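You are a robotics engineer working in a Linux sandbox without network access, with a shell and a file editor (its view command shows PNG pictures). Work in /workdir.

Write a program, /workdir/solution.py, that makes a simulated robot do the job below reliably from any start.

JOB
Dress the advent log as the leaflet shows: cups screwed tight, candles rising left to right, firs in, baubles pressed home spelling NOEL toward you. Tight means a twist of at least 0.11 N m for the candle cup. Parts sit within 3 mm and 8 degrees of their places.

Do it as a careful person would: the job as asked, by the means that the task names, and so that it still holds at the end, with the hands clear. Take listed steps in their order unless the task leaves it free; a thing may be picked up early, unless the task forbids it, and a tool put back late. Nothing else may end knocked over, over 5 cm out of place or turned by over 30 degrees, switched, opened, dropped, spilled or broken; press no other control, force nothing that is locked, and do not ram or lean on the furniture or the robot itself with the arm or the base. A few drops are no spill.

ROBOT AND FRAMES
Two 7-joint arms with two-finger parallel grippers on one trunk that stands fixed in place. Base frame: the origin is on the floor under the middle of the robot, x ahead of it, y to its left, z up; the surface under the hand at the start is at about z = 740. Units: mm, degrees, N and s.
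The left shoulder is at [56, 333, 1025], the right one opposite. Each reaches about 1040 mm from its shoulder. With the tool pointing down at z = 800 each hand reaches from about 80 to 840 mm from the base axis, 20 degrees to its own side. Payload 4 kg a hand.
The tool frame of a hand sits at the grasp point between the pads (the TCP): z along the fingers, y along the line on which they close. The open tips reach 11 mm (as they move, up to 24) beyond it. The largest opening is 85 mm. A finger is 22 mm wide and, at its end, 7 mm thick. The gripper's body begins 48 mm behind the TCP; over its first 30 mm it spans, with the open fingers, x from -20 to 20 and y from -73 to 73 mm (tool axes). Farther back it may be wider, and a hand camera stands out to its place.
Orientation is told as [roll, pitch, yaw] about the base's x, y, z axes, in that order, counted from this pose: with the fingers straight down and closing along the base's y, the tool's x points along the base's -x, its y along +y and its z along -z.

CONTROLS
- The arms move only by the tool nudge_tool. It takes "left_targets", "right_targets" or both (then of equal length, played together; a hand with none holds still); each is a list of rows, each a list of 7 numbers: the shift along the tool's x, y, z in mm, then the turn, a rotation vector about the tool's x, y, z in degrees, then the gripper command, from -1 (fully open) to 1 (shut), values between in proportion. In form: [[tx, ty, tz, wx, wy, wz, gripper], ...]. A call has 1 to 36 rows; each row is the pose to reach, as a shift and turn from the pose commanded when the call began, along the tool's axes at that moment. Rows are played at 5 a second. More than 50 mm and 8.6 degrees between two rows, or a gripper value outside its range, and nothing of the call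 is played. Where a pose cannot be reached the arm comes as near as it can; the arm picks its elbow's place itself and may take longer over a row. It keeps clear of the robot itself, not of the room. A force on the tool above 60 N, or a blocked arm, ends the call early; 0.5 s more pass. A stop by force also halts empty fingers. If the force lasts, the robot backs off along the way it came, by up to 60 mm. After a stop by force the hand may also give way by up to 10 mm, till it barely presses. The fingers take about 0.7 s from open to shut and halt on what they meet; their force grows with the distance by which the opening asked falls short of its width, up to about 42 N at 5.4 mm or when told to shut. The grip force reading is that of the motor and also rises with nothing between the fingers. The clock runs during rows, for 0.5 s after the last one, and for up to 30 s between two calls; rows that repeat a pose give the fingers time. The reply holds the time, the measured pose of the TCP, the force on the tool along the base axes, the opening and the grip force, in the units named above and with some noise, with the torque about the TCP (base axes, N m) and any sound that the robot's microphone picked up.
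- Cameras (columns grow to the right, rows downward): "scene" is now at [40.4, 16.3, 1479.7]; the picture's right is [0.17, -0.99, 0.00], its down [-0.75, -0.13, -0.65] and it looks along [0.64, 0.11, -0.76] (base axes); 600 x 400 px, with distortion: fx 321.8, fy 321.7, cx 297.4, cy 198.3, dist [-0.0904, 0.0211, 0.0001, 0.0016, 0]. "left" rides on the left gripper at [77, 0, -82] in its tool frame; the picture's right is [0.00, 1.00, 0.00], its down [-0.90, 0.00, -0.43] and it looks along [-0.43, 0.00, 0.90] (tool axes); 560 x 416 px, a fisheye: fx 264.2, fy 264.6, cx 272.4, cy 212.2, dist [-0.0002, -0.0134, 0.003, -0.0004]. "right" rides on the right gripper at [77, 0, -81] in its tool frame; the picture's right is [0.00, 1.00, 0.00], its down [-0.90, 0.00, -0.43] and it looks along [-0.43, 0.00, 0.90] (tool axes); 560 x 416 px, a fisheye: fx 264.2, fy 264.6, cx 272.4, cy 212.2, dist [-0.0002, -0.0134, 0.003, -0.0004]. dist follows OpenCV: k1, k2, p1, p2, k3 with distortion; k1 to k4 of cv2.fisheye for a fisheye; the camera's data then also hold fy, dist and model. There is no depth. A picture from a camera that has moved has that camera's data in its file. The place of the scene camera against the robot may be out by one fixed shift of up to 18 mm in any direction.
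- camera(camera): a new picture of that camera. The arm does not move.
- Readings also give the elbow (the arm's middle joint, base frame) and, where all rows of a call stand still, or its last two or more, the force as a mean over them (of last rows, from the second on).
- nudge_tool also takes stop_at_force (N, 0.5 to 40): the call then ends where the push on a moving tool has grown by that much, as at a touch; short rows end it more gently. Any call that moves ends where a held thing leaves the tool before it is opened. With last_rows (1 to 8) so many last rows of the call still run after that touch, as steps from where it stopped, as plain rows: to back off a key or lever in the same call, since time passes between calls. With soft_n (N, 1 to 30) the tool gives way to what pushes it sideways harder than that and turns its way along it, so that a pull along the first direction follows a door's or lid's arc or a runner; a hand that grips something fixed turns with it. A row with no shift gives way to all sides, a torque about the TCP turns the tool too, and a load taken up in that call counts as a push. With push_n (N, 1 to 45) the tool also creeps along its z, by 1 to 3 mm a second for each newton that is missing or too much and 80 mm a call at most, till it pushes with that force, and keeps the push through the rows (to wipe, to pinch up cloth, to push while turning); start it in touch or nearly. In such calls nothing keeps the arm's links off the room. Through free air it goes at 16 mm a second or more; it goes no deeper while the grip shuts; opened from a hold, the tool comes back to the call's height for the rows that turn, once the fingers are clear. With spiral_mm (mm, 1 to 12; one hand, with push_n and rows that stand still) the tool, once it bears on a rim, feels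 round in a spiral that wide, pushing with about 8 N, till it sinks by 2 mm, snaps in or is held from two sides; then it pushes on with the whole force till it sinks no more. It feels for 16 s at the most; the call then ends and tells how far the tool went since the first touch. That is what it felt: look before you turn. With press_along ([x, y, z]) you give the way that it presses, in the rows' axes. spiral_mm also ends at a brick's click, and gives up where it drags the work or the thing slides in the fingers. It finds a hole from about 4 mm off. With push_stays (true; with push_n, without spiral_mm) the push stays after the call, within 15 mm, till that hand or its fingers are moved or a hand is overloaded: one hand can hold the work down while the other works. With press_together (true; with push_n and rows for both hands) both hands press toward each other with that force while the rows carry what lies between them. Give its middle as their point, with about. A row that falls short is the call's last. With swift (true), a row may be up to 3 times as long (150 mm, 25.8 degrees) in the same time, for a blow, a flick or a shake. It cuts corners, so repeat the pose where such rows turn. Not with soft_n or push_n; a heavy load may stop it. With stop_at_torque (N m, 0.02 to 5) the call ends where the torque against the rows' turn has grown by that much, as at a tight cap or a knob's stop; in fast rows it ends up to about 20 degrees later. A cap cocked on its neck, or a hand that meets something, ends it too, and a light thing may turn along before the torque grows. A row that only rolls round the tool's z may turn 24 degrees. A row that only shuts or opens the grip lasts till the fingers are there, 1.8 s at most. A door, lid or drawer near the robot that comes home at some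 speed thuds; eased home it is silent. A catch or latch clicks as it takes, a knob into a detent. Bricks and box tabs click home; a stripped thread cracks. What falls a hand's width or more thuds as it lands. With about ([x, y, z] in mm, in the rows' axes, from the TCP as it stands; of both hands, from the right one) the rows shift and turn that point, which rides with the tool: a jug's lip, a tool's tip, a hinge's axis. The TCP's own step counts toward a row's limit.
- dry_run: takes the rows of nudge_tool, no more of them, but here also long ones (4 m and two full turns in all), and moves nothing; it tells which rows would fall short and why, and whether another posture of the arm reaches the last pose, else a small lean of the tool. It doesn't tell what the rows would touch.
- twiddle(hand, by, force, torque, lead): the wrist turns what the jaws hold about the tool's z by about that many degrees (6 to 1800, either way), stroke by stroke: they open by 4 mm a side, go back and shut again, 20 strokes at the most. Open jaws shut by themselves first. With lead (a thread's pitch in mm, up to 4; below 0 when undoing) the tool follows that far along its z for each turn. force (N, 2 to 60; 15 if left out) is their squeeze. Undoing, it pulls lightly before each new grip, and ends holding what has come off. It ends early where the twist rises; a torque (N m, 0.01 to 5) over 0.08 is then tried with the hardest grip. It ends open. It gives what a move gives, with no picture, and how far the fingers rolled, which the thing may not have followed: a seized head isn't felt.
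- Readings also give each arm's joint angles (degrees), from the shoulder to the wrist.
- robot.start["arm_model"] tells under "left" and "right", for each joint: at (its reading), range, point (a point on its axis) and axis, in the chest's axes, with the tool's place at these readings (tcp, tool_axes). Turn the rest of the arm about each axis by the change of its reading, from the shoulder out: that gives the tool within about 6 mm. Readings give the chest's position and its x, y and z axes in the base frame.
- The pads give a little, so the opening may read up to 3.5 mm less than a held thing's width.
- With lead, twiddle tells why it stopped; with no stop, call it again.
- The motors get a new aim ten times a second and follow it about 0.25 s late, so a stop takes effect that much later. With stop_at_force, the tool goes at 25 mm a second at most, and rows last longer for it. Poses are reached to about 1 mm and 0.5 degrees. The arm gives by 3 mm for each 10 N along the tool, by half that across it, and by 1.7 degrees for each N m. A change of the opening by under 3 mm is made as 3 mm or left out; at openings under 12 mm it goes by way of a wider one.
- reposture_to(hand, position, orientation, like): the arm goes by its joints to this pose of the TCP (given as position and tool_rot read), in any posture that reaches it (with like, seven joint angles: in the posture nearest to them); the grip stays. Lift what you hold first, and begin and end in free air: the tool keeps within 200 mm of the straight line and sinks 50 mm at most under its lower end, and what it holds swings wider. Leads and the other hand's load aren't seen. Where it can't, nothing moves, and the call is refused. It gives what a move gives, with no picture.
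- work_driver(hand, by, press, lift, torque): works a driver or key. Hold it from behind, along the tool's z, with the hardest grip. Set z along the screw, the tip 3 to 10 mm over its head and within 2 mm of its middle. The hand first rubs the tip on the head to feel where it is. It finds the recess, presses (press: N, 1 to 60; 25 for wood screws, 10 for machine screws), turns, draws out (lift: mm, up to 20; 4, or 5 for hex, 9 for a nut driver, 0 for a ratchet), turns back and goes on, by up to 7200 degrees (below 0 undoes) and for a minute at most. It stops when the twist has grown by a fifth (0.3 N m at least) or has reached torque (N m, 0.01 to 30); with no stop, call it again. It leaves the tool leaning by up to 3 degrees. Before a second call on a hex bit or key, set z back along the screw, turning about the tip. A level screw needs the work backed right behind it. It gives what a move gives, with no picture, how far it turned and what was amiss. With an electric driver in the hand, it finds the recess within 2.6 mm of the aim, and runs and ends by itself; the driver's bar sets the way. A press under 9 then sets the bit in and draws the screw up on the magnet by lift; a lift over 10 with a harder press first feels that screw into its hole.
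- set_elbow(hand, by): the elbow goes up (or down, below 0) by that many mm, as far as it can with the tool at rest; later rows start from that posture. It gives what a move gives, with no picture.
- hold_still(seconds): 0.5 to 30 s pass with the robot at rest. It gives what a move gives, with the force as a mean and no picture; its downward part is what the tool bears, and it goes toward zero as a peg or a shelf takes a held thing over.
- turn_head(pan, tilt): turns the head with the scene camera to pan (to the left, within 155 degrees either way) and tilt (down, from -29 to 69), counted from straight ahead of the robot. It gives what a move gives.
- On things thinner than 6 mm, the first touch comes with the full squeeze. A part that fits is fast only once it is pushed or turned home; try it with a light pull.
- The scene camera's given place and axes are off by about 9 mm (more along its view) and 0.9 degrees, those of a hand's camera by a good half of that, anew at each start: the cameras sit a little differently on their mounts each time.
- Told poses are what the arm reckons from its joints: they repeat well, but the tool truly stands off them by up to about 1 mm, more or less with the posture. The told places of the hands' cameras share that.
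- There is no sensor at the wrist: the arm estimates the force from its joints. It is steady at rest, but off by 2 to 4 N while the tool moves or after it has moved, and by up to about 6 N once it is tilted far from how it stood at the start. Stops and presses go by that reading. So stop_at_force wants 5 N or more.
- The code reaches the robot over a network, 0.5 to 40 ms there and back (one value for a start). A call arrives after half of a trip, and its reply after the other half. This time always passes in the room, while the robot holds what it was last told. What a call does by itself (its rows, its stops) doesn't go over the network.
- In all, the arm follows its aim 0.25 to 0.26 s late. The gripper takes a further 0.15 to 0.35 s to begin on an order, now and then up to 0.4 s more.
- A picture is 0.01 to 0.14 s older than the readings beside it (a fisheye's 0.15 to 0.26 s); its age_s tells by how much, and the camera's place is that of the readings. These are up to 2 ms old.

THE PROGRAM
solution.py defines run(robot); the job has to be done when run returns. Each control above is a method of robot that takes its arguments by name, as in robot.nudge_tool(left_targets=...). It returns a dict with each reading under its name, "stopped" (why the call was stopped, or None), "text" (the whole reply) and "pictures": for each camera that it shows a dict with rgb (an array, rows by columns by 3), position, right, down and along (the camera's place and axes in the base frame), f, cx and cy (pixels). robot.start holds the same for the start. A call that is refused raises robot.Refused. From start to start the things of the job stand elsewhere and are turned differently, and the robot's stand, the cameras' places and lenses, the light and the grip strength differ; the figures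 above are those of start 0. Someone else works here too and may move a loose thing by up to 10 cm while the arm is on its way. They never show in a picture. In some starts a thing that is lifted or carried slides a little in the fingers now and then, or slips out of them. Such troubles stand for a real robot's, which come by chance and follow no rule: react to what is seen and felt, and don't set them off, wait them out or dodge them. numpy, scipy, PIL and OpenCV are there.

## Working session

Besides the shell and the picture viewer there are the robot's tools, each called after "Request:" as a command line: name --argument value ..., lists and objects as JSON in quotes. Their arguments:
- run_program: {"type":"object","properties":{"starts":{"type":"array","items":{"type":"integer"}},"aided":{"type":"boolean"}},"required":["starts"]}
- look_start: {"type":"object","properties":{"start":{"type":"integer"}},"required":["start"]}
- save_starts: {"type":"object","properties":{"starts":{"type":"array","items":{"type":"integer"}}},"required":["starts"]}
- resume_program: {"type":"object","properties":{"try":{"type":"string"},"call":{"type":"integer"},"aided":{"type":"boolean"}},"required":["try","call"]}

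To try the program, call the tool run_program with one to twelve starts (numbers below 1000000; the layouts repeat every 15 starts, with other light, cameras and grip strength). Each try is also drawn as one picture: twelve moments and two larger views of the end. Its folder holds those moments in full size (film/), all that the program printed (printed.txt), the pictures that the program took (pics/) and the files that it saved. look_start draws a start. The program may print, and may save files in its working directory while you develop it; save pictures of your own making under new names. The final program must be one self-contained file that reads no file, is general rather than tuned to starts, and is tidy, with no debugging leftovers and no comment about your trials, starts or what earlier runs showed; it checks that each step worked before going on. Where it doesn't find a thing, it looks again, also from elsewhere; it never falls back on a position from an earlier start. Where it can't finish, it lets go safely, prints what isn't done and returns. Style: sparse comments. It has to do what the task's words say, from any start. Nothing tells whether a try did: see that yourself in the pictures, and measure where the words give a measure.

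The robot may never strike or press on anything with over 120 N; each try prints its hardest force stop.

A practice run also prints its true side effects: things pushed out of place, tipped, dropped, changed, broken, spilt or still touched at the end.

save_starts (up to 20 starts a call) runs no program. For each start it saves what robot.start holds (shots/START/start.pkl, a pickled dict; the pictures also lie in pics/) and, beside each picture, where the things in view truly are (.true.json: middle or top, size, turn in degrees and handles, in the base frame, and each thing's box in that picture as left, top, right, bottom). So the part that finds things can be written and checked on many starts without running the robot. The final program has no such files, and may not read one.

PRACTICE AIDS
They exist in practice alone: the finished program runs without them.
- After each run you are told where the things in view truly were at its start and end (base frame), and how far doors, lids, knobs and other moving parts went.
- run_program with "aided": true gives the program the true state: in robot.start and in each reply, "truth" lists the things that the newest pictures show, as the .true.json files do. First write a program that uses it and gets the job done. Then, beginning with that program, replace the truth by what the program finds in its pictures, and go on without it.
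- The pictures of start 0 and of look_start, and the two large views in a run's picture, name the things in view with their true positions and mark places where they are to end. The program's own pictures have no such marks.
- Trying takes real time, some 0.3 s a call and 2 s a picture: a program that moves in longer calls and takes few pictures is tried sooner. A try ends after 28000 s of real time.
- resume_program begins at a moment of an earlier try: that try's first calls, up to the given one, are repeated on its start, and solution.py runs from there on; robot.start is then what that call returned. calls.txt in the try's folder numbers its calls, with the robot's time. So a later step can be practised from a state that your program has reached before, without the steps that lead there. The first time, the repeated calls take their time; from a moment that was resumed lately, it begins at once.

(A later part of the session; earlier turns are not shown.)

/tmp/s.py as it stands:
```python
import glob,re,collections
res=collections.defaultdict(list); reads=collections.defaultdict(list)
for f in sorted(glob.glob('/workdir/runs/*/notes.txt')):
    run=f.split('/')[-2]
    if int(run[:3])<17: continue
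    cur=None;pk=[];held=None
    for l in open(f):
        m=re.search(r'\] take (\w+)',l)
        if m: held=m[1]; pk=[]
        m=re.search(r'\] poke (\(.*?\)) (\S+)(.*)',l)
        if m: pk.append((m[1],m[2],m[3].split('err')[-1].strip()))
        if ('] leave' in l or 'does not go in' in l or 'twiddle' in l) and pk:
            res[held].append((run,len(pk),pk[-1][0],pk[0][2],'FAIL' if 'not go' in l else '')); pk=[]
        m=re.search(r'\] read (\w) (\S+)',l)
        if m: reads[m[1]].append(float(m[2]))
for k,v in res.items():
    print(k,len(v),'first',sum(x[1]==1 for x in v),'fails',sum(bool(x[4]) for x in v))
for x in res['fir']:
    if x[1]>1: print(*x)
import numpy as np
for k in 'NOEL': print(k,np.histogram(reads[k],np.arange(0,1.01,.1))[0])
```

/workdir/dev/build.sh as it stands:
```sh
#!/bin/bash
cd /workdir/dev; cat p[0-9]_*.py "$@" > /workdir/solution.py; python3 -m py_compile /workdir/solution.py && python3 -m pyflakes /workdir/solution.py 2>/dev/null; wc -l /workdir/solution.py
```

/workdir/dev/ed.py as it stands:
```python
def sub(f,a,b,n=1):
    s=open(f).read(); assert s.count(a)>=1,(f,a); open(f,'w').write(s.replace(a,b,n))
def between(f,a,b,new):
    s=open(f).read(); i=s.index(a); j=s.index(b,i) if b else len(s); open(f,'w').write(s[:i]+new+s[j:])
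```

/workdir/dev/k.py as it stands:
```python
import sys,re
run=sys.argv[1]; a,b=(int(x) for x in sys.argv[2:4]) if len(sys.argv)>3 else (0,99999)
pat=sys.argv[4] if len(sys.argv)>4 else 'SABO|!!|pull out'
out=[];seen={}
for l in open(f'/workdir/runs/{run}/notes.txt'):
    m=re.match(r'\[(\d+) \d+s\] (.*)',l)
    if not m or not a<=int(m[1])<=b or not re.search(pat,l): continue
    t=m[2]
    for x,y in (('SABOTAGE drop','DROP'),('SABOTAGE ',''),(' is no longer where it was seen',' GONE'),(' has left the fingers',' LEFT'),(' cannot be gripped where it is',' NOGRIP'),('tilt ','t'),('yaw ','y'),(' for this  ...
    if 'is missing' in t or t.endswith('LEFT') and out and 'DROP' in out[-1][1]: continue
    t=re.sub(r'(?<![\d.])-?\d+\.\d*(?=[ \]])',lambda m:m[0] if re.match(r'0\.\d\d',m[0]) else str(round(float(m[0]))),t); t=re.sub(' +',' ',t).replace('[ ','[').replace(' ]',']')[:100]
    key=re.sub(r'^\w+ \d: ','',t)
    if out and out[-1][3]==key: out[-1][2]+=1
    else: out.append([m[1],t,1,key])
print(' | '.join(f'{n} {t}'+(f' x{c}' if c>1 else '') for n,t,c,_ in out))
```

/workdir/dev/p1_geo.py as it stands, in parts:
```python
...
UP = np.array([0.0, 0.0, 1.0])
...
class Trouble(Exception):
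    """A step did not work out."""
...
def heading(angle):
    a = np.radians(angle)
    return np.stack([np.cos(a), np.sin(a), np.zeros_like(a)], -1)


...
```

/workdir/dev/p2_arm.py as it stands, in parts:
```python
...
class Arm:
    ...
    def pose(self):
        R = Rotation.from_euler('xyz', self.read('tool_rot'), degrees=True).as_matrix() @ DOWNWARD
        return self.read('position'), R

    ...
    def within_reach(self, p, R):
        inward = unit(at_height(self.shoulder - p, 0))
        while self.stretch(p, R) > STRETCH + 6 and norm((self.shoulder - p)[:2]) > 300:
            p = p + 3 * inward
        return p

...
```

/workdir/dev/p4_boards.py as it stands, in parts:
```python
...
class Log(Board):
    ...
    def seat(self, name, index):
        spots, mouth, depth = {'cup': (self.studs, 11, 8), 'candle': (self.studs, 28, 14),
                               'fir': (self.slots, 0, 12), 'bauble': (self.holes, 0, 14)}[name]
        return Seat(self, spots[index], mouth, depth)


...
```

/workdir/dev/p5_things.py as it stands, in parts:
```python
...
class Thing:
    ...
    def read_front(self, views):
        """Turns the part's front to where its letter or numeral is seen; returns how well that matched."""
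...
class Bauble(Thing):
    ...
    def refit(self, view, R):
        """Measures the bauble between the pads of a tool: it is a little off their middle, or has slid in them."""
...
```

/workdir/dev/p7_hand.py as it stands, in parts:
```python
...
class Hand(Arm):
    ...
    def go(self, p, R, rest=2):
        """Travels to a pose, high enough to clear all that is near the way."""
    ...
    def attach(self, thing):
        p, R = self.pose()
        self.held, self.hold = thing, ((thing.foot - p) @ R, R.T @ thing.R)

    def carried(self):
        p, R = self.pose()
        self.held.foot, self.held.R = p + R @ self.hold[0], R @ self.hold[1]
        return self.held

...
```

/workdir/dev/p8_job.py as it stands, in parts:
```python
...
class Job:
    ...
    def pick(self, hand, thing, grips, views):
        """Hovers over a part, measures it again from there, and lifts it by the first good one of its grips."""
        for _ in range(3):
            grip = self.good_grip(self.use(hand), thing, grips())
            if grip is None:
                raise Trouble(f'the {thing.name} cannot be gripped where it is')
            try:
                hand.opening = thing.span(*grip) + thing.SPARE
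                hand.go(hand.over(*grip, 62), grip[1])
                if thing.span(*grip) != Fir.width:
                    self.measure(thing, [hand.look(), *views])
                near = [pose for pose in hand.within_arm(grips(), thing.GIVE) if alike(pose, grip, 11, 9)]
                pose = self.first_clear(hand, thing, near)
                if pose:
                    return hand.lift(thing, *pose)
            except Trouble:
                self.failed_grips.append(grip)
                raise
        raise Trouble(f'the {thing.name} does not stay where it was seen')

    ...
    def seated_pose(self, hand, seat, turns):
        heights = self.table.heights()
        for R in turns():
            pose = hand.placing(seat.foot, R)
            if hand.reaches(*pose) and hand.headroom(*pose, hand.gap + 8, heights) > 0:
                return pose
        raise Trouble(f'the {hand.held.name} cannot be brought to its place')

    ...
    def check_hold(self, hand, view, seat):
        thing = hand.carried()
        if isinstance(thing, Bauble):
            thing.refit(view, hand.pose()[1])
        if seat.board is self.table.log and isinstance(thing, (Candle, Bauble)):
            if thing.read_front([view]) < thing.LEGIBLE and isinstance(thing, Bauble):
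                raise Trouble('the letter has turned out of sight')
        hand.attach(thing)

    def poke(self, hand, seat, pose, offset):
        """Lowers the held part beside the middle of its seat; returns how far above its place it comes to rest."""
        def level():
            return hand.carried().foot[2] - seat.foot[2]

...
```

```bash
cd /workdir/dev; cat > /tmp/e.py <<'E'
from ed import *
sub('p8_job.py','''        for _ in range(3):
            p, R = self.seated_pose(hand, seat, turns)
            hand.go(hand.within_reach(p + (seat.depth + 32) * UP, R), R)
''','''        # A fir hides its slot from straight above.
        aside = 15 * isinstance(hand.held, Fir) * heading(seat.board.yaw + 90)
        for _ in range(3):
            p, R = self.seated_pose(hand, seat, turns)
            hand.go(hand.within_reach(p + aside + (seat.depth + 32) * UP, R), R)
''')
sub('p8_job.py','''        thing = hand.carried()
        if isinstance(thing, Bauble):
            thing.refit(view, hand.pose()[1])
        if seat.board is self.table.log and isinstance(thing, (Candle, Bauble)):
            if thing.read_front([view]) < thing.LEGIBLE and isinstance(thing, Bauble):
                raise Trouble('the letter has turned out of sight')
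        hand.attach(thing)
''','''        thing = hand.carried()
        if isinstance(thing, Candle):
            thing.read_front([view])
        if isinstance(thing, Bauble):
            foot = thing.foot
            thing.refit(view, hand.pose()[1])
            if seat.board is self.table.log and thing.read_front([view]) < thing.LEGIBLE:
                thing.foot = foot  # a reflection can pass for the outline
                if thing.read_front([view]) < thing.LEGIBLE:
                    raise Trouble('the letter has turned out of sight')
        hand.attach(thing)
''')
E
PYTHONPATH=.:$PYTHONPATH python3 /tmp/e.py && diff old7/p8_job.py p8_job.py; ./build.sh dbg.py; grep -n "def go\|def travel" -A26 p2_arm.py | sed -n 1,50p
```

```text
361a362,363
>         # A fir hides its slot from straight above.
>         aside = 15 * isinstance(hand.held, Fir) * heading(seat.board.yaw + 90)
364c366
<             hand.go(hand.within_reach(p + (seat.depth + 32) * UP, R), R)
---
>             hand.go(hand.within_reach(p + aside + (seat.depth + 32) * UP, R), R)
372a375,376
>         if isinstance(thing, Candle):
>             thing.read_front([view])
373a378
>             foot = thing.foot
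375,377c380,383
<         if seat.board is self.table.log and isinstance(thing, (Candle, Bauble)):
<             if thing.read_front([view]) < thing.LEGIBLE and isinstance(thing, Bauble):
<                 raise Trouble('the letter has turned out of sight')
---
>             if seat.board is self.table.log and thing.read_front([view]) < thing.LEGIBLE:
>                 thing.foot = foot  # a reflection can pass for the outline
>                 if thing.read_front([view]) < thing.LEGIBLE:
>                     raise Trouble('the letter has turned out of sight')
2370 /workdir/solution.py
127:    def travel(self, p, R, height, rest=2):
128-        """Goes up to the height, across, and down to the pose, turning the wrist the way that it can."""
129-        q = self.posture(p, R)
130-        if q is None:
131-            raise Trouble(f'the {self.name} arm cannot reach {np.round(p)}')
132-        if self.read('elbow')[2] < self.elbow(*self.aim)[2] - 20:
133-            self.link.call('set_elbow', hand=self.name, by=100)
134-            self.aim = self.pose()
135-        a, A = self.aim
136-        now = self.read('joint angles')
137-        tilt = rotvec_of(turn_onto(A[:, 2], R[:, 2]))
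138-        spin = signed_angle(turn(tilt) @ A[:, 1], R[:, 1], -R[:, 2])
139-        swing = wrap(azimuth(p - self.shoulder) - azimuth(a - self.shoulder))
140-        spin += 360 * round((swing - spin - self.side * (q[6] - now[6])) / 360)
141-        start, end = at_height(a, max(a[2], height)), at_height(p, max(p[2], height))
142-        count = int(max(1, np.ceil(norm(end - start) / 44), np.ceil(np.hypot(spin, norm(tilt)) / 8)))
143-        poses = []
144-        for share in np.arange(count + 1) / count:
145-            facing = turn(share * tilt) @ A @ turn([0, 0, -share * spin])
146-            poses.append((self.within_reach(start + share * (end - start), facing), facing))
147-        if not self.play(poses[int(norm(start - a) < 1):] + [(p, R)], rest=rest):
148-            raise Trouble(f'the {self.name} arm was stopped: {self.link.state["stopped"]}')
149-        if self.off(p, R) > 6:
150-            self.reposture(self.within_reach(at_height(p, max(p[2], height + 70)), R), R)
151-            self.move(p, R, rest=rest)
152-        self.settle(p, R, 2.5)
153-        if self.off(p, R) > 6:
```

Request:
run_program --starts '[65,66,73,76,80,45]' --aided true

```text
start 65: the program ran to its end; ended at 1917 s after 741 calls; force stops 0; side effects: none; picture: runs/026_start65/film.png
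truly, at the start (base frame, mm): birch log middle [702.0, -83.0, 768.0], turned 104.0 degrees; advent candle middle [707.0, -401.0, 775.0], turned -80.0 degrees; advent candle middle [759.0, -327.0, 783.0], turned -80.0 degrees; advent candle middle [696.0, -338.0, 790.0], turned -80.0 degrees; advent candle middle [770.0, -390.0, 798.0], turned -80.0 degrees; flat fir middle [752.0, 251.0, 794.0], turned -91.0 degrees; flat fir middle [751.0, 171.0, 794.0], turned -91.0 degrees; candle cup middle [551.0, -186.0, 754.0], turned 163.0 degrees; letter bauble middle [669.0, 177.0, 779.0], turned -91.0 degrees; candle cup middle [422.0, -327.0, 754.0], turned 60.0 degrees; letter bauble middle [472.0, 312.0, 757.0], turned 94.0 degrees; candle cup middle [545.0, -293.0, 754.0], turned -106.0 degrees; letter bauble middle [626.0, 303.0, 763.0], turned 125.0 degrees; candle cup middle [606.0, -353.0, 754.0], turned -103.0 degrees; letter bauble middle [485.0, 131.0, 757.0], turned 108.0 degrees; pick rack middle [669.0, 212.0, 750.0], turned -91.0 degrees
truly, at the end (base frame, mm): birch log middle [481.0, -68.0, 768.0], turned -92.0 degrees; advent candle middle [514.0, 30.0, 830.0], turned -92.0 degrees; advent candle middle [512.0, -37.0, 838.0], turned -89.0 degrees; advent candle middle [510.0, -102.0, 845.0], turned -89.0 degrees; advent candle middle [508.0, -168.0, 853.0], turned -92.0 degrees; flat fir middle [477.0, -220.0, 819.0], turned 89.0 degrees; flat fir middle [486.0, 84.0, 819.0], turned -91.0 degrees; candle cup middle [514.0, 30.0, 799.0], turned 165.0 degrees; letter bauble middle [454.0, 32.0, 805.0], turned -90.0 degrees; candle cup middle [512.0, -36.0, 799.0], turned 61.0 degrees; letter bauble middle [452.0, -34.0, 805.0], turned -90.0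 degrees; candle cup middle [510.0, -102.0, 799.0], turned -104.0 degrees; letter bauble middle [450.0, -100.0, 805.0], turned -88.0 degrees; candle cup middle [508.0, -168.0, 799.0], turned -103.0 degrees; letter bauble middle [448.0, -166.0, 805.0], turned -91.0 degrees; tree topper middle [555.0, 620.0, 781.0], turned -90.0 degrees
bauble 3: the bauble is no longer where it was seen
The log is dressed.

start 66: the program ran to its end; ended at 1892 s after 752 calls; force stops 0; side effects: none; picture: runs/026_start66/film.png
truly, at the start (base frame, mm): birch log middle [675.0, -79.0, 768.0], turned 117.0 degrees; advent candle middle [720.0, -424.0, 775.0], turned -90.0 degrees; advent candle middle [784.0, -360.0, 783.0], turned -90.0 degrees; advent candle middle [720.0, -360.0, 790.0], turned -90.0 degrees; advent candle middle [784.0, -424.0, 798.0], turned -90.0 degrees; flat fir middle [765.0, 254.0, 794.0], turned -90.0 degrees; flat fir middle [765.0, 174.0, 794.0], turned -90.0 degrees; candle cup middle [425.0, -304.0, 754.0], turned -111.0 degrees; letter bauble middle [683.0, 180.0, 779.0], turned -90.0 degrees; candle cup middle [463.0, -362.0, 754.0], turned -50.0 degrees; letter bauble middle [538.0, 359.0, 757.0], turned 38.0 degrees; candle cup middle [536.0, -310.0, 754.0], turned -164.0 degrees; letter bauble middle [719.0, 315.0, 763.0], turned 117.0 degrees; candle cup middle [638.0, -397.0, 754.0], turned -36.0 degrees; letter bauble middle [382.0, 124.0, 757.0], turned 156.0 degrees; pick rack middle [683.0, 215.0, 750.0], turned -90.0 degrees
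truly, at the end (base frame, mm): birch log middle [479.0, -61.0, 768.0], turned -92.0 degrees; advent candle middle [513.0, 37.0, 830.0], turned -92.0 degrees; advent candle middle [510.0, -29.0, 838.0], turned -92.0 degrees; advent candle middle [508.0, -95.0, 845.0], turned -92.0 degrees; advent candle middle [506.0, -161.0, 853.0], turned -94.0 degrees; flat fir middle [475.0, -213.0, 819.0], turned 88.0 degrees; flat fir middle [484.0, 91.0, 819.0], turned -92.0 degrees; candle cup middle [512.0, 37.0, 799.0], turned -109.0 degrees; letter bauble middle [452.0, 39.0, 805.0], turned -93.0 degrees; candle cup middle [510.0, -29.0, 799.0], turned -49.0 degrees; letter bauble middle [450.0, -27.0, 805.0], turned -91.0 degrees; candle cup middle [508.0, -95.0, 799.0], turned -165.0 degrees; letter bauble middle [448.0, -93.0, 805.0], turned -91.0 degrees; candle cup middle [506.0, -161.0, 799.0], turned -36.0 degrees; letter bauble middle [446.0, -159.0, 805.0], turned -92.0 degrees; tree topper middle [555.0, 620.0, 781.0], turned -90.0 degrees
The log is dressed.

start 73: the program ran to its end; ended at 1665 s after 647 calls; force stops 0; side effects: none; picture: runs/026_start73/film.png
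truly, at the start (base frame, mm): birch log middle [671.0, 16.0, 768.0], turned -90.0 degrees; advent candle middle [725.0, -298.0, 775.0], turned -93.0 degrees; advent candle middle [793.0, -238.0, 783.0], turned -93.0 degrees; advent candle middle [729.0, -234.0, 790.0], turned -93.0 degrees; advent candle middle [789.0, -302.0, 798.0], turned -93.0 degrees; flat fir middle [749.0, 328.0, 794.0], turned -94.0 degrees; flat fir middle [744.0, 249.0, 794.0], turned -94.0 degrees; candle cup middle [474.0, -128.0, 754.0], turned 84.0 degrees; letter bauble middle [662.0, 259.0, 779.0], turned -94.0 degrees; candle cup middle [657.0, -341.0, 754.0], turned -90.0 degrees; letter bauble middle [570.0, 388.0, 765.0], turned 72.0 degrees; candle cup middle [621.0, -227.0, 754.0], turned 34.0 degrees; letter bauble middle [670.0, 419.0, 757.0], turned -24.0 degrees; candle cup middle [551.0, -315.0, 754.0], turned -173.0 degrees; letter bauble middle [554.0, 218.0, 765.0], turned -117.0 degrees; pick rack middle [665.0, 294.0, 750.0], turned -94.0 degrees
truly, at the end (base frame, mm): birch log middle [490.0, 3.0, 768.0], turned -91.0 degrees; advent candle middle [521.0, 102.0, 830.0], turned -89.0 degrees; advent candle middle [520.0, 35.0, 838.0], turned -87.0 degrees; advent candle middle [520.0, -31.0, 845.0], turned -88.0 degrees; advent candle middle [519.0, -96.0, 853.0], turned -87.0 degrees; flat fir middle [492.0, 154.0, 819.0], turned -91.0 degrees; flat fir middle [489.0, -149.0, 819.0], turned 89.0 degrees; candle cup middle [521.0, 101.0, 799.0], turned 85.0 degrees; letter bauble middle [461.0, 102.0, 805.0], turned -90.0 degrees; candle cup middle [519.0, -97.0, 799.0], turned -87.0 degrees; letter bauble middle [461.0, 36.0, 805.0], turned -88.0 degrees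; candle cup middle [520.0, -31.0, 799.0], turned 36.0 degrees; letter bauble middle [460.0, -30.0, 805.0], turned -88.0 degrees; candle cup middle [521.0, 35.0, 799.0], turned -171.0 degrees; letter bauble middle [459.0, -96.0, 805.0], turned -90.0 degrees
The log is dressed.

start 76: the program ran to its end; ended at 1735 s after 651 calls; force stops 0; side effects: none; picture: runs/026_start76/film.png
truly, at the start (base frame, mm): birch log middle [716.0, -80.0, 768.0], turned -92.0 degrees; advent candle middle [710.0, -416.0, 775.0], turned -82.0 degrees; advent candle middle [764.0, -344.0, 783.0], turned -82.0 degrees; advent candle middle [701.0, -353.0, 790.0], turned -82.0 degrees; advent candle middle [773.0, -407.0, 798.0], turned -82.0 degrees; flat fir middle [765.0, 281.0, 794.0], turned -89.0 degrees; flat fir middle [767.0, 201.0, 794.0], turned -89.0 degrees; candle cup middle [493.0, -261.0, 754.0], turned 17.0 degrees; letter bauble middle [685.0, 204.0, 779.0], turned -89.0 degrees; candle cup middle [531.0, -410.0, 754.0], turned -36.0 degrees; letter bauble middle [399.0, 130.0, 757.0], turned -76.0 degrees; candle cup middle [581.0, -208.0, 754.0], turned 107.0 degrees; letter bauble middle [618.0, 319.0, 765.0], turned 132.0 degrees; candle cup middle [627.0, -311.0, 754.0], turned -89.0 degrees; letter bauble middle [513.0, 71.0, 757.0], turned -101.0 degrees; pick rack middle [684.0, 239.0, 750.0], turned -89.0 degrees
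truly, at the end (base frame, mm): birch log middle [491.0, -55.0, 768.0], turned -90.0 degrees; advent candle middle [521.0, 44.0, 830.0], turned -90.0 degrees; advent candle middle [520.0, -22.0, 838.0], turned -89.0 degrees; advent candle middle [521.0, -88.0, 845.0], turned -88.0 degrees; advent candle middle [520.0, -154.0, 853.0], turned -89.0 degrees; flat fir middle [490.0, -207.0, 819.0], turned 90.0 degrees; flat fir middle [491.0, 97.0, 819.0], turned -90.0 degrees; candle cup middle [521.0, -22.0, 799.0], turned 19.0 degrees; letter bauble middle [461.0, 44.0, 805.0], turned -90.0 degrees; candle cup middle [520.0, -88.0, 799.0], turned -33.0 degrees; letter bauble middle [461.0, -22.0, 805.0], turned -88.0 degrees; candle cup middle [521.0, 44.0, 799.0], turned 107.0 degrees; letter bauble middle [460.0, -88.0, 805.0], turned -89.0 degrees; candle cup middle [520.0, -154.0, 799.0], turned -88.0 degrees; letter bauble middle [460.0, -154.0, 805.0], turned -91.0 degrees; tree topper middle [555.0, 620.0, 781.0], turned -90.0 degrees
bauble 3: the bauble is no longer where it was seen
The log is dressed.

start 80: the program ran to its end; ended at 3837 s after 1910 calls; force stops 0; side effects: none; picture: runs/026_start80/film.png
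truly, at the start (base frame, mm): birch log middle [702.0, -83.0, 768.0], turned 104.0 degrees; advent candle middle [707.0, -401.0, 775.0], turned -80.0 degrees; advent candle middle [759.0, -327.0, 783.0], turned -80.0 degrees; advent candle middle [696.0, -338.0, 790.0], turned -80.0 degrees; advent candle middle [770.0, -390.0, 798.0], turned -80.0 degrees; flat fir middle [752.0, 251.0, 794.0], turned -91.0 degrees; flat fir middle [751.0, 171.0, 794.0], turned -91.0 degrees; candle cup middle [551.0, -186.0, 754.0], turned 163.0 degrees; letter bauble middle [669.0, 177.0, 779.0], turned -91.0 degrees; candle cup middle [422.0, -327.0, 754.0], turned 60.0 degrees; letter bauble middle [472.0, 312.0, 757.0], turned 94.0 degrees; candle cup middle [545.0, -293.0, 754.0], turned -106.0 degrees; letter bauble middle [626.0, 303.0, 763.0], turned 125.0 degrees; candle cup middle [606.0, -353.0, 754.0], turned -103.0 degrees; letter bauble middle [485.0, 131.0, 757.0], turned 108.0 degrees; pick rack middle [669.0, 212.0, 750.0], turned -91.0 degrees
truly, at the end (base frame, mm): birch log middle [485.0, -71.0, 768.0], turned -91.0 degrees; advent candle middle [517.0, 27.0, 830.0], turned -92.0 degrees; advent candle middle [515.0, -39.0, 838.0], turned -90.0 degrees; advent candle middle [514.0, -105.0, 845.0], turned -90.0 degrees; advent candle middle [513.0, -171.0, 853.0], turned -93.0 degrees; flat fir middle [482.0, -223.0, 819.0], turned 89.0 degrees; flat fir middle [488.0, 81.0, 819.0], turned -91.0 degrees; candle cup middle [517.0, 27.0, 799.0], turned 164.0 degrees; letter bauble middle [457.0, 28.0, 805.0], turned -90.0 degrees; candle cup middle [516.0, -39.0, 799.0], turned 62.0 degrees; letter bauble middle [456.0, -38.0, 805.0], turned -91.0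 degrees; candle cup middle [514.0, -105.0, 799.0], turned -105.0 degrees; letter bauble middle [454.0, -104.0, 805.0], turned -90.0 degrees; candle cup middle [513.0, -171.0, 799.0], turned -101.0 degrees; letter bauble middle [453.0, -170.0, 805.0], turned -92.0 degrees; tree topper middle [555.0, 620.0, 781.0], turned -90.0 degrees
candle 1: the candle does not stand in its place
candle 1: the candle does not stand in its place
candle 1: the candle does not go in
candle 1: the candle does not go in
The log is dressed.

start 45: the program ran to its end; ended at 1598 s after 598 calls; force stops 0; side effects: none; picture: runs/026_start45/film.png
truly, at the start (base frame, mm): birch log middle [650.0, 55.0, 768.0], turned -123.0 degrees; advent candle middle [719.0, -250.0, 775.0], turned -90.0 degrees; advent candle middle [783.0, -186.0, 783.0], turned -90.0 degrees; advent candle middle [719.0, -186.0, 790.0], turned -90.0 degrees; advent candle middle [783.0, -250.0, 798.0], turned -90.0 degrees; flat fir middle [768.0, 393.0, 794.0], turned -88.0 degrees; flat fir middle [771.0, 313.0, 794.0], turned -88.0 degrees; candle cup middle [557.0, -175.0, 754.0], turned -95.0 degrees; letter bauble middle [688.0, 316.0, 779.0], turned -88.0 degrees; candle cup middle [437.0, -261.0, 754.0], turned 57.0 degrees; letter bauble middle [482.0, 368.0, 757.0], turned -128.0 degrees; candle cup middle [630.0, -174.0, 754.0], turned -52.0 degrees; letter bauble middle [642.0, 470.0, 757.0], turned 6.0 degrees; candle cup middle [647.0, -247.0, 754.0], turned 112.0 degrees; letter bauble middle [412.0, 253.0, 757.0], turned 101.0 degrees; pick rack middle [687.0, 351.0, 750.0], turned -88.0 degrees
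truly, at the end (base frame, mm): birch log middle [482.0, 56.0, 768.0], turned -89.0 degrees; advent candle middle [511.0, 155.0, 830.0], turned -91.0 degrees; advent candle middle [511.0, 89.0, 838.0], turned -91.0 degrees; advent candle middle [512.0, 23.0, 845.0], turned -88.0 degrees; advent candle middle [513.0, -43.0, 853.0], turned -91.0 degrees; flat fir middle [483.0, -97.0, 819.0], turned 91.0 degrees; flat fir middle [481.0, 207.0, 819.0], turned -89.0 degrees; candle cup middle [512.0, 89.0, 799.0], turned -93.0 degrees; letter bauble middle [451.0, 154.0, 805.0], turned -92.0 degrees; candle cup middle [511.0, 155.0, 799.0], turned 59.0 degrees; letter bauble middle [452.0, 88.0, 805.0], turned -91.0 degrees; candle cup middle [512.0, 23.0, 799.0], turned -51.0 degrees; letter bauble middle [452.0, 22.0, 805.0], turned -88.0 degrees; candle cup middle [513.0, -43.0, 799.0], turned 104.0 degrees; letter bauble middle [453.0, -44.0, 805.0], turned -92.0 degrees
The log is dressed.
```

```bash
cd /workdir/dev; sed -i 's/if int(run\[:3\])<17/if int(run[:3])<26/' /tmp/s.py; python3 /tmp/s.py | head -14; python3 k.py 026_start80 400 1700 '!!|take|hold1|poke \(0, [05]\)|leave|laid|not found|inspected|twist|search|read' | cut -c1-5500
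```

```text
cup 24 first 23 fails 0
candle 31 first 25 fails 3
fir 12 first 10 fails 0
bauble 42 first 39 fails 0
026_start66 4 (1.5, 0) [ 0.1 -1.   0.1] 
026_start80 4 (1.5, 0) [ 0.8  0.  -0.2] 
N [ 0  0  0  0  0  0 10 32  0  0]
O [ 4  0  0  0  0  3 10 16 18  0]
E [ 0  0  0  0  0  0 20 24  0  0]
L [ 0  0  0  0  0 37  5  0  0  0]
401 read 1 0.77 0/0 y-91/-93 | 401 inspected candle err [1 -1 0] t0/0 y-91/-93 m 0.99 | 413 take fir [750 251 820] -90 err [-2 0 0] t0/0 y-90/-91 m 0.99 | 421 hold1 err [0 1 0] t0/0 y89/89 -> tool [0 0 0] | 426 poke (0, 0) 12 [485 -73 -91] err [1 0 0] | 433 poke (0, 5) 12  | 439 poke (0, 0) 11 [485 -73 -91] err [1 0 0] | 447 leave 0 gap 4.1 | 451 inspected fir err [0 -1 0] t0/0 y89/89 m 0.99 | 464 take fir [750 171 820] -91 err [0 0 0] t0/0 y-91/-91 m 0.99 | 470 hold1 err [0 0 0] t0/0 y-91/-91 -> tool [0 0 0] | 474 poke (0, 0) 0 [484 -72 -91] err [0 1 0] | 475 leave 0 gap 4.1 | 480 inspected fir err [0 -1 0] t0/0 y-91/-91 m 0.99 | 491 take bauble L [396 350 769] 91 err [0 0 0] t62/62 y-89/-88 m 0.93 | 498 hold1 err [0 0 0] t0/0 y-91/-90 -> tool [-1 0 0] | 502 poke (0, 0) 0 [669 211 -91] err [0 -1 0] | 502 leave 0 gap 44.9 | 507 read L 0.51 0/0 y-90/-90 x2 | 509 read L 0.59 0/0 y-90/-90 | 510 take bauble L [592 246 797] 8 err [0 0 0] t0/0 y-90/-90 m 0.93 | 516 read L 0.53 0/0 y-89/-91 | 516 hold1 err [0 0 0] t0/0 y-91/-91 -> tool [0 0 0] | 520 poke (0, 0) 0 [484 -72 -91] err [0 0 0] | 521 read L 0.53 0/0 y-91/-92 | 521 hold1 err [1 0 0] t0/0 y-91/-92 -> tool [0 0 0] | 524 leave 0 gap 44.9 | 529 read L 0.55 0/0 y-93/-92 | 529 inspected bauble err [1 0 0] t0/0 y-93/-92 m 0.93 | 540 take bauble E [619 311 769] -79 err [1 0 -1] t89/91 y-49/131 m 0.71 | 548 laid [400 352 763] err [6 2 1] t62/62 y-90/-127 | 554 take bauble E [391 354 768] 103 err [0 1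 0] t62/62 y-77/-127 m 0.94 | 561 hold1 err [0 1 0] t0/0 y-91/-119 -> tool [0 0 0] | 563 poke (0, 0) 0 [670 212 -91] err [0 0 0] | 563 leave 0 gap 44.9 | 568 read E 0.65 0/0 y-121/-119 x2 | 568 twist bauble 41 | 582 read E 0.74 0/0 y-79/-77 x2 | 584 read E 0.72 0/0 y-79/-77 | 585 take bauble E [593 247 797] 11 err [0 0 0] t0/0 y-79/-77 m 0.94 | 591 read E 0.65 0/2 y-90/-89 | 591 hold1 err [1 0 0] t0/2 y-91/-89 -> tool [0 0 0] | 593 poke (0, 0) 8 [483 -73 -91] err [-1 0 0] | 598 poke (0, 5) 8  | 601 poke (0, 0) 8 [483 -73 -91] err [-1 0 0] | 605 read E 0.61 0/2 y-91/-90 | 605 hold1 err [1 0 0] t0/2 y-91/-90 -> tool [0 0 0] | 607 leave 0 gap 44.4 | 612 read E 0.72 0/0 y-93/-90 | 612 inspected bauble err [0 0 0] t0/0 y-93/-90 m 0.94 | 623 take bauble O [474 299 769] -85 err [1 0 0] t62/62 y95/94 m 0.97 | 630 hold1 err [0 1 0] t0/1 y-90/-90 -> tool [0 0 0] | 634 poke (0, 0) 0 [669 211 -91] err [0 -1 0] | 634 leave 0 gap 44.9 | 639 read O 0.79 0/0 y-91/-90 x2 | 641 read O 0.78 0/0 y-90/-90 | 642 take bauble O [591 247 797] 0 err [0 0 0] t0/0 y-90/-90 m 0.97 | 649 read O 0.81 0/0 y-91/-91 | 649 hold1 err [0 1 0] t0/0 y-91/-91 -> tool [0 0 0] | 652 poke (0, 0) -1 [484 -73 -91] err [0 0 0] | 653 read O 0.82 0/0 y-91/-91 | 653 hold1 err [0 0 1] t0/0 y-91/-91 -> tool [0 0 0] | 656 leave 0 gap 44.9 | 660 read O 0.59 0/0 y-94/-91 | 669 read O 0.77 0/0 y-94/-91 | 669 inspected bauble err [1 0 0] t0/0 y-94/-91 m 0.97 | 678 read N 0.77 0/0 y-90/-90 x2 | 681 read N 0.76 0/0 y-90/-90 | 682 take bauble N [666 176 797] 0 err [0 0 0] t0/0 y-90/-90 m 0.00 | 690 read N 0.68 0/1 y-88/-88 | 690 hold1 err [0 0 0] t0/1 y-88/-88 -> tool [-1 0 0] | 694 poke (0, 0) 0 [489 -71 -88] err [5 2 3] | 695 read N 0.68 0/1 y-87/-88 | 695 hold1 err [0 0 0] t0/1 y-88/-88 -> tool [0 0 0] | 697 leave 0 gap 44.4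 | 701 read N 0.77 0/0 y-89/-90 | 701 inspected bauble err [0 0 0] t0/0 y-89/-90 m 0.00 | 715 read 4 0.83 0/0 y-93/-93 | 715 inspected candle err [5 1 0] t0/0 y-93/-93 m 1.00 | 718 read 3 0.81 0/0 y-91/-90 | 718 inspected candle err [2 1 0] t0/0 y-91/-90 m 1.00 | 721 read 2 0.81 0/0 y-90/-90 | 721 inspected candle err [0 1 0] t0/0 y-90/-90 m 1.00 | 733 candle 1: candle does not stand in its place | 752 search candle False [593 153 727] err [78 127 -103] t31/0 y-15/-93 m 0.00 c 0.00 | 762 search candle False [570 -69 497] err [56 -29 -341] t20/0 y133/-90 m 0.17 c 0.21 | 779 search candle False [638 -45 582] err [124 -5 -256] t12/0 y17/-90 m 0.00 c 0.00 | 795 search candle True [515 26 831] err [0 0 1] t3/0 y-82/-93 m 0.98 c 0.69 | 798 take candle [516 25 847] -10 err [0 0 1] t3/0 y-100/-93 m 0.98 | 805 read 1 0.70 0/3 y-82/-83 | 805 hold1 err [0 0 1] t0/3 y-90/-83 -> tool [0 0 0] | 807 poke (0, 0) 2 [482 -72 -90] err [-2 1 1] | 808 leave 2 gap 21.6 | 822 candle 1: candle does not stand in its place | 841 search candle False [598 157 725] err [82 131 -105] t35/0 y-51/-90 m 0.00 c 0.00 | 851 search candle False [594 -104 614] err [81 2 -232] t177/0 y-157/-90 m 0.00 c 0.00 | 868 search candle False [629 -52 638] err [115 -12 -200] t10/0 y10/-90 m 0.00 c 0.00 | 884 search candle True [516 26 831] err [0 0 1] t1/0 y-89/-90 m 0.95 c 0.69 | 887 take candle [516 26 847] -3 err [0 0 1] t1/0 y-93/-90 m 0.96 | 894 read 1 0.79 0/1 y-86/-87 | 894 hold1 err [0 0 1] t0/1 y-90/-87 -> tool [0 0 0] | 897 poke (0, 0) 15 [482 -73 -90] err [-2 0 1] | 904 poke (0, 5) 16  | 912 poke (0, 0) 14 [482 -73 -90] err [-2 0 1] | 1021 candle 1: candle does not go in | 1026 laid [424 -336 771] err [2 0 0] t0/0 y-110/-110 | 1042 search candle True [424 -335 772] err [1 0 1] t1/0 y-49/-110 m 0.97 c 0.86 |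 1045 take candle [424 -335 787] 0 err [1 0 0] t0/0 y-90/-110 m 0.96 | 1053 read 1 0.76 0/0 y-111/-110 | 1053 hold1 err [0 0 0] t0/0 y-90/-110 -> tool [0 0 0] | 1058 poke (0, 0) 14 [482 -73 -90] err [-2 -1 1] | 1064 poke (0, 5) 14  | 1071 poke (0, 0) 14 [482 -73 -90] err [-2 -1 1] | 1180 candle 1: candle does not go in | 1186 laid [425 -336 771] err [1 0 0] t0/0 y-90/-88 | 1205 search candle True [425 -336 772] err [1 0 1] t1/0 
```

```bash
cd /workdir/dev; awk -F'[][ ]' '$2>=660 && $2<=736' ../runs/026_start80/notes.txt | cut -c1-170; python3 k.py 026_start80 1180 1910 '!!|poke \(0, 0\)|leave|inspected|survey' | cut -c1-1800; python3 rp.py 026_start80 | tr ' ' '\n' | awk -F'[lr]' '$1>655 && $1<740' | tr '\n' ' '; python3 rp.py 026_start80 690 695 723 727 729 733 -c 3; sed -n 1,135p p6_table.py
```

```text
[660 1717s] read O 0.59  0/0 yaw -94/-91
[669 1740s] read O 0.77  0/0 yaw -94/-91
[669 1740s] inspected bauble err [ 0.9  0.2 -0.5] tilt 0/0 yaw -94/-91 m 0.97
[669 1740s] == bauble 1
[675 1755s] survey [488.2 -72.8 -88.4] err [4.2 0.2 2.6] N*
[678 1767s] read N 0.77  0/0 yaw -90/-90
[678 1767s] read N 0.77  0/0 yaw -90/-90
[681 1770s] read N 0.76  0/0 yaw -90/-90
[682 1771s] take bauble N [665.9 176.5 797. ] 0 err [-0.4  0.4  0.5] tilt 0/0 yaw -90/-90 m 0.00
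[690 1782s] read N 0.68  0/1 yaw -88/-88
[690 1782s] hold1 err [-0.1  0.5 -0.2] tilt 0/1 yaw -88/-88 -> tool [-0.9  0.   0. ]
[694 1789s] poke (0, 0) -0.1 [489.2 -71.2 -88.4] err [5.2 1.8 2.6]
[695 1789s] read N 0.68  0/1 yaw -87/-88
[695 1789s] hold1 err [ 0.5 -0.   0.4] tilt 0/1 yaw -88/-88 -> tool [-0. -0.  0.]
[697 1792s]     nudge_tool  [452.9  27.  821.7] heard: snap|stopped in row 6 (left hand): the force on the tool changed by as much as was asked; the comman
[697 1792s] leave 0.4 gap 44.4
[701 1796s] read N 0.77  0/0 yaw -89/-90
[701 1796s] inspected bauble err [ 0.5 -0.1 -0.5] tilt 0/0 yaw -89/-90 m 0.00
[701 1796s] == candle 4
[715 1833s] read 4 0.83  0/0 yaw -93/-93
[715 1833s] inspected candle err [ 4.8  1.  -0.5] tilt 0/0 yaw -93/-93 m 1.00
[715 1833s] == candle 3
[718 1843s] read 3 0.81  0/0 yaw -91/-90
[718 1843s] inspected candle err [2.3 1.  0. ] tilt 0/0 yaw -91/-90 m 1.00
[718 1843s] == candle 2
[721 1847s] read 2 0.81  0/0 yaw -90/-90
[721 1847s] inspected candle err [-0.1  1.  -0.5] tilt 0/0 yaw -90/-90 m 1.00
[721 1847s] == candle 1
[733 1874s] !! candle 1: the candle does not stand in its place
1180 candle 1: candle does not go in | 1195 survey [482 -73 -90] err [-2 -1 1]  | 1221 poke (0, 0) 14 [482 -73 -90] err [-2 -1 1] x2 | 1328 leave 0 gap 22.1 | 1343 candle 1: candle does not stand in its place | 1349 survey [482 -73 -90] err [-2 -1 1]  | 1419 poke (0, 0) 15 [482 -73 -90] err [-2 -1 1] | 1433 poke (0, 0) 14 [482 -73 -90] err [-2 -1 1] | 1531 leave 0 gap 21.6 | 1545 candle 1: candle does not stand in its place | 1551 survey [482 -73 -89] err [-2 -1 2]  | 1620 poke (0, 0) 16 [482 -73 -89] err [-2 -1 2] | 1635 poke (0, 0) 14 [482 -73 -89] err [-2 -1 2] | 1742 candle 1: candle does not go in | 1754 survey [482 -73 -89] err [-3 -1 2]  | 1782 poke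 (0, 0) 14 [488 -68 -90] err [3 4 1] x2 | 1851 leave 0 gap 22.1 | 1855 inspected candle err [1 4 0] t0/0 y-90/-92 m 1.00 | 1876 fir 2: left arm fell short of [467 -230 899] | 1883 inspected fir err [-1 0 0] t0/0 y89/89 m 0.99 | 1886 inspected fir err [-1 0 0] t0/0 y-91/-91 m 0.98 | 1888 inspected bauble err [-1 1 0] t0/0 y-93/-92 m 0.93 | 1890 inspected bauble err [0 1 0] t0/0 y-92/-90 m 0.94 | 1901 inspected bauble err [0 2 0] t0/0 y-93/-91 m 0.97 | 1904 inspected bauble err [0 2 0] t0/0 y-89/-90 m 0.00 | 1910 The log is dressed.
660l 665l 666r 669l 674l 675r 678l 681l 690l 695l 701l 708r 712l 713r 715r 718r 721r 723r 727l 728r 730r 733r 738l 739r 

# ---------------------------------------------------------------- the table

def cell_of(points):
    cells = np.round((np.asarray(points)[..., :2] - GRID[0, 0]) / CELL).astype(int)
    cells = np.clip(cells, 0, np.array(GRID.shape[:2]) - 1)
    return cells[..., 0], cells[..., 1]


def footprint(solid):
    mask = np.zeros(GRID.shape[:2], np.uint8)
    corners = np.round((solid[:, 1::-1] - GRID[0, 0, ::-1]) / CELL * 16).astype(np.int32)
    return cv2.fillConvexPoly(mask, cv2.convexHull(corners), 1, cv2.LINE_8, 4) > 0


def room_around(blocked):
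    return ndimage.distance_transform_edt(~blocked) * CELL


def facing(board):
    return turn([0, 0, board.yaw - 90])


class Table:
    """What stands where, as last seen."""
    FAR_EDGE = 800.0

    def __init__(self):
        self.log = self.pick_rack = self.candle_rack = None
        self.things, self.fitted = [], {}
        self.clutter = np.zeros(GRID.shape[:2], bool)

    @property
    def boards(self):
        return [board for board in (self.log, self.pick_rack, self.candle_rack) if board]

    def floor(self):
        heights = np.full(GRID.shape[:2], TABLE)
        for board in self.boards:
            heights[board.clearance(GRID) < 0] = board.top
        return heights

    def heights(self, skip=()):
        reliefs = [thing.relief() for thing in self.everything(skip)]
        return np.max([self.floor(), TABLE + 18 * self.clutter, *reliefs], 0)

    def everything(self, skip=()):
        return [thing for thing in self.things + list(self.fitted.values()) if thing not in skip]

    def solids(self, skip=()):
        return [solid for thing in self.everything(skip) for solid in thing.bulk()]

    def around(self, thing):
        """What may hide a part or be taken for it."""
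        return self.solids([thing]) + self.boards

    def like(self, model):
        return [thing for thing in self.things if model.resembles(thing)]

    def forget(self, thing):
        self.things = [other for other in self.things if other is not thing]
        self.fitted = {place: other for place, other in self.fitted.items() if other is not thing}

    def move_board(self, board, pose):
        """Takes a new pose for a board and for what it holds."""
        spin, old = turn([0, 0, pose[2] - board.yaw]), at_height(board.pose, 0)
        for thing in self.everything():
            if thing.holder == board.name:
                thing.rotate(spin, old)
                thing.foot = thing.foot + at_height(pose, 0) - old
        board.pose = vec(*pose)

    def track(self, board, view, spot=None):
        """Follows a board into a close picture; returns how far it had moved, or None if it does not show."""
        seen = type(board)(*board.pose)
        if not seen.snap([view], 8.0, spot):
            return None
        moved = norm(seen.place(board.marks) - board.place(board.marks)).min()
        self.move_board(board, seen.pose)
        return moved

    def find_boards(self, views):
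        found = []
        for kind, old in zip((Log, PickRack, CandleRack), (self.log, self.pick_rack, self.candle_rack)):
            board = kind.find(views, [b for b in found if b])
            if board and old:
                if kind is Log:
                    board.pose[2] += 180 * round((old.yaw - board.yaw) / 180)
                    board.snap(views)
                if kind is not Log or norm((board.pose - old.pose) * (1, 1, 2)) > 6:
                    self.move_board(old, board.pose)
            found.append(old or board)
        self.log, self.pick_rack, self.candle_rack = found

    def follow_candles(self, views):
        """Once its holes are filled, the log is followed by the candles on it."""
        candles = [thing for thing in self.fitted.values() if isinstance(thing, Candle)]
        if len(candles) > 2:
            group = Group(self.log.place((0, 0)), candles).fit(views, (8, 8, 0), (0, 0, 3), hidden=self.solids(candles))
            if group.match > 0.8:
                self.move_board(self.log, vec(*group.foot[:2], self.log.yaw + azimuth(group.front)))

    def read(self, views):
        """Takes stock of all that the pictures show."""
        self.find_boards(views)
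        self.things = []
        if self.candle_rack:
            self.things += self.racked_candles(views)
        if self.pick_rack:
            self.things += self.racked_firs(views)
        for letter in 'NOEL':
            if ('bauble', 'NOEL'.index(letter)) not in self.fitted:
                self.things += self.find_bauble(views, letter)
        self.things += self.find_cups(views)
        self.find_clutter(views)

    def peaks(self, view, image, lift, radius, least):
        """Places on the table and the boards where a colour fills a disc, the best first."""
        points = level(0)
        points[..., 2] = self.floor() + lift
        seen = view.at(image * view.unobstructed() * view.without(self.solids(), 3), points)
        seen = cv2.GaussianBlur(seen, (0, 0), radius / CELL / 1.5) * (GRID[..., 0] < self.FAR_EDGE + 40)
        tops = (seen >= ndimage.maximum_filter(seen, 9)) & (seen > least)
        return points[tops][np.argsort(-seen[tops])][:12]

    def find_cups(self, views):
        """The cups that stand on the bare table."""
        cups = []
        for view in views:
            for point in self.peaks(view, view.tint('brass'), 17, 12, 0.4):
                cup = Cup(point - 17 * UP).fit([view], hidden=self.solids())
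                in_full_view = not any(board.screen(view, cup.body()) for board in self.boards)
                if cup.match > 0.72 and cup.cover > 0.65 and cup.foot[2] < TABLE + 1 and in_full_view:
                    cups.append((norm(cup.foot - view.origin) / cup.match, cup))Traceback (most recent call last):
  File "/workdir/dev/rp.py", line 28, in <module>
    else: mont([pfile(a.run,c) for c in a.calls],'/workdir/v/a.png',a.c,a.s,True,a.k and list(map(int,a.k.split(','))))
                ~~~~~^^^^^^^^^
  File "/workdir/dev/rp.py", line 9, in pfile
    def pfile(run,call): return index(run)[call]
                                ~~~~~~~~~~^^^^^^
KeyError: 729
```

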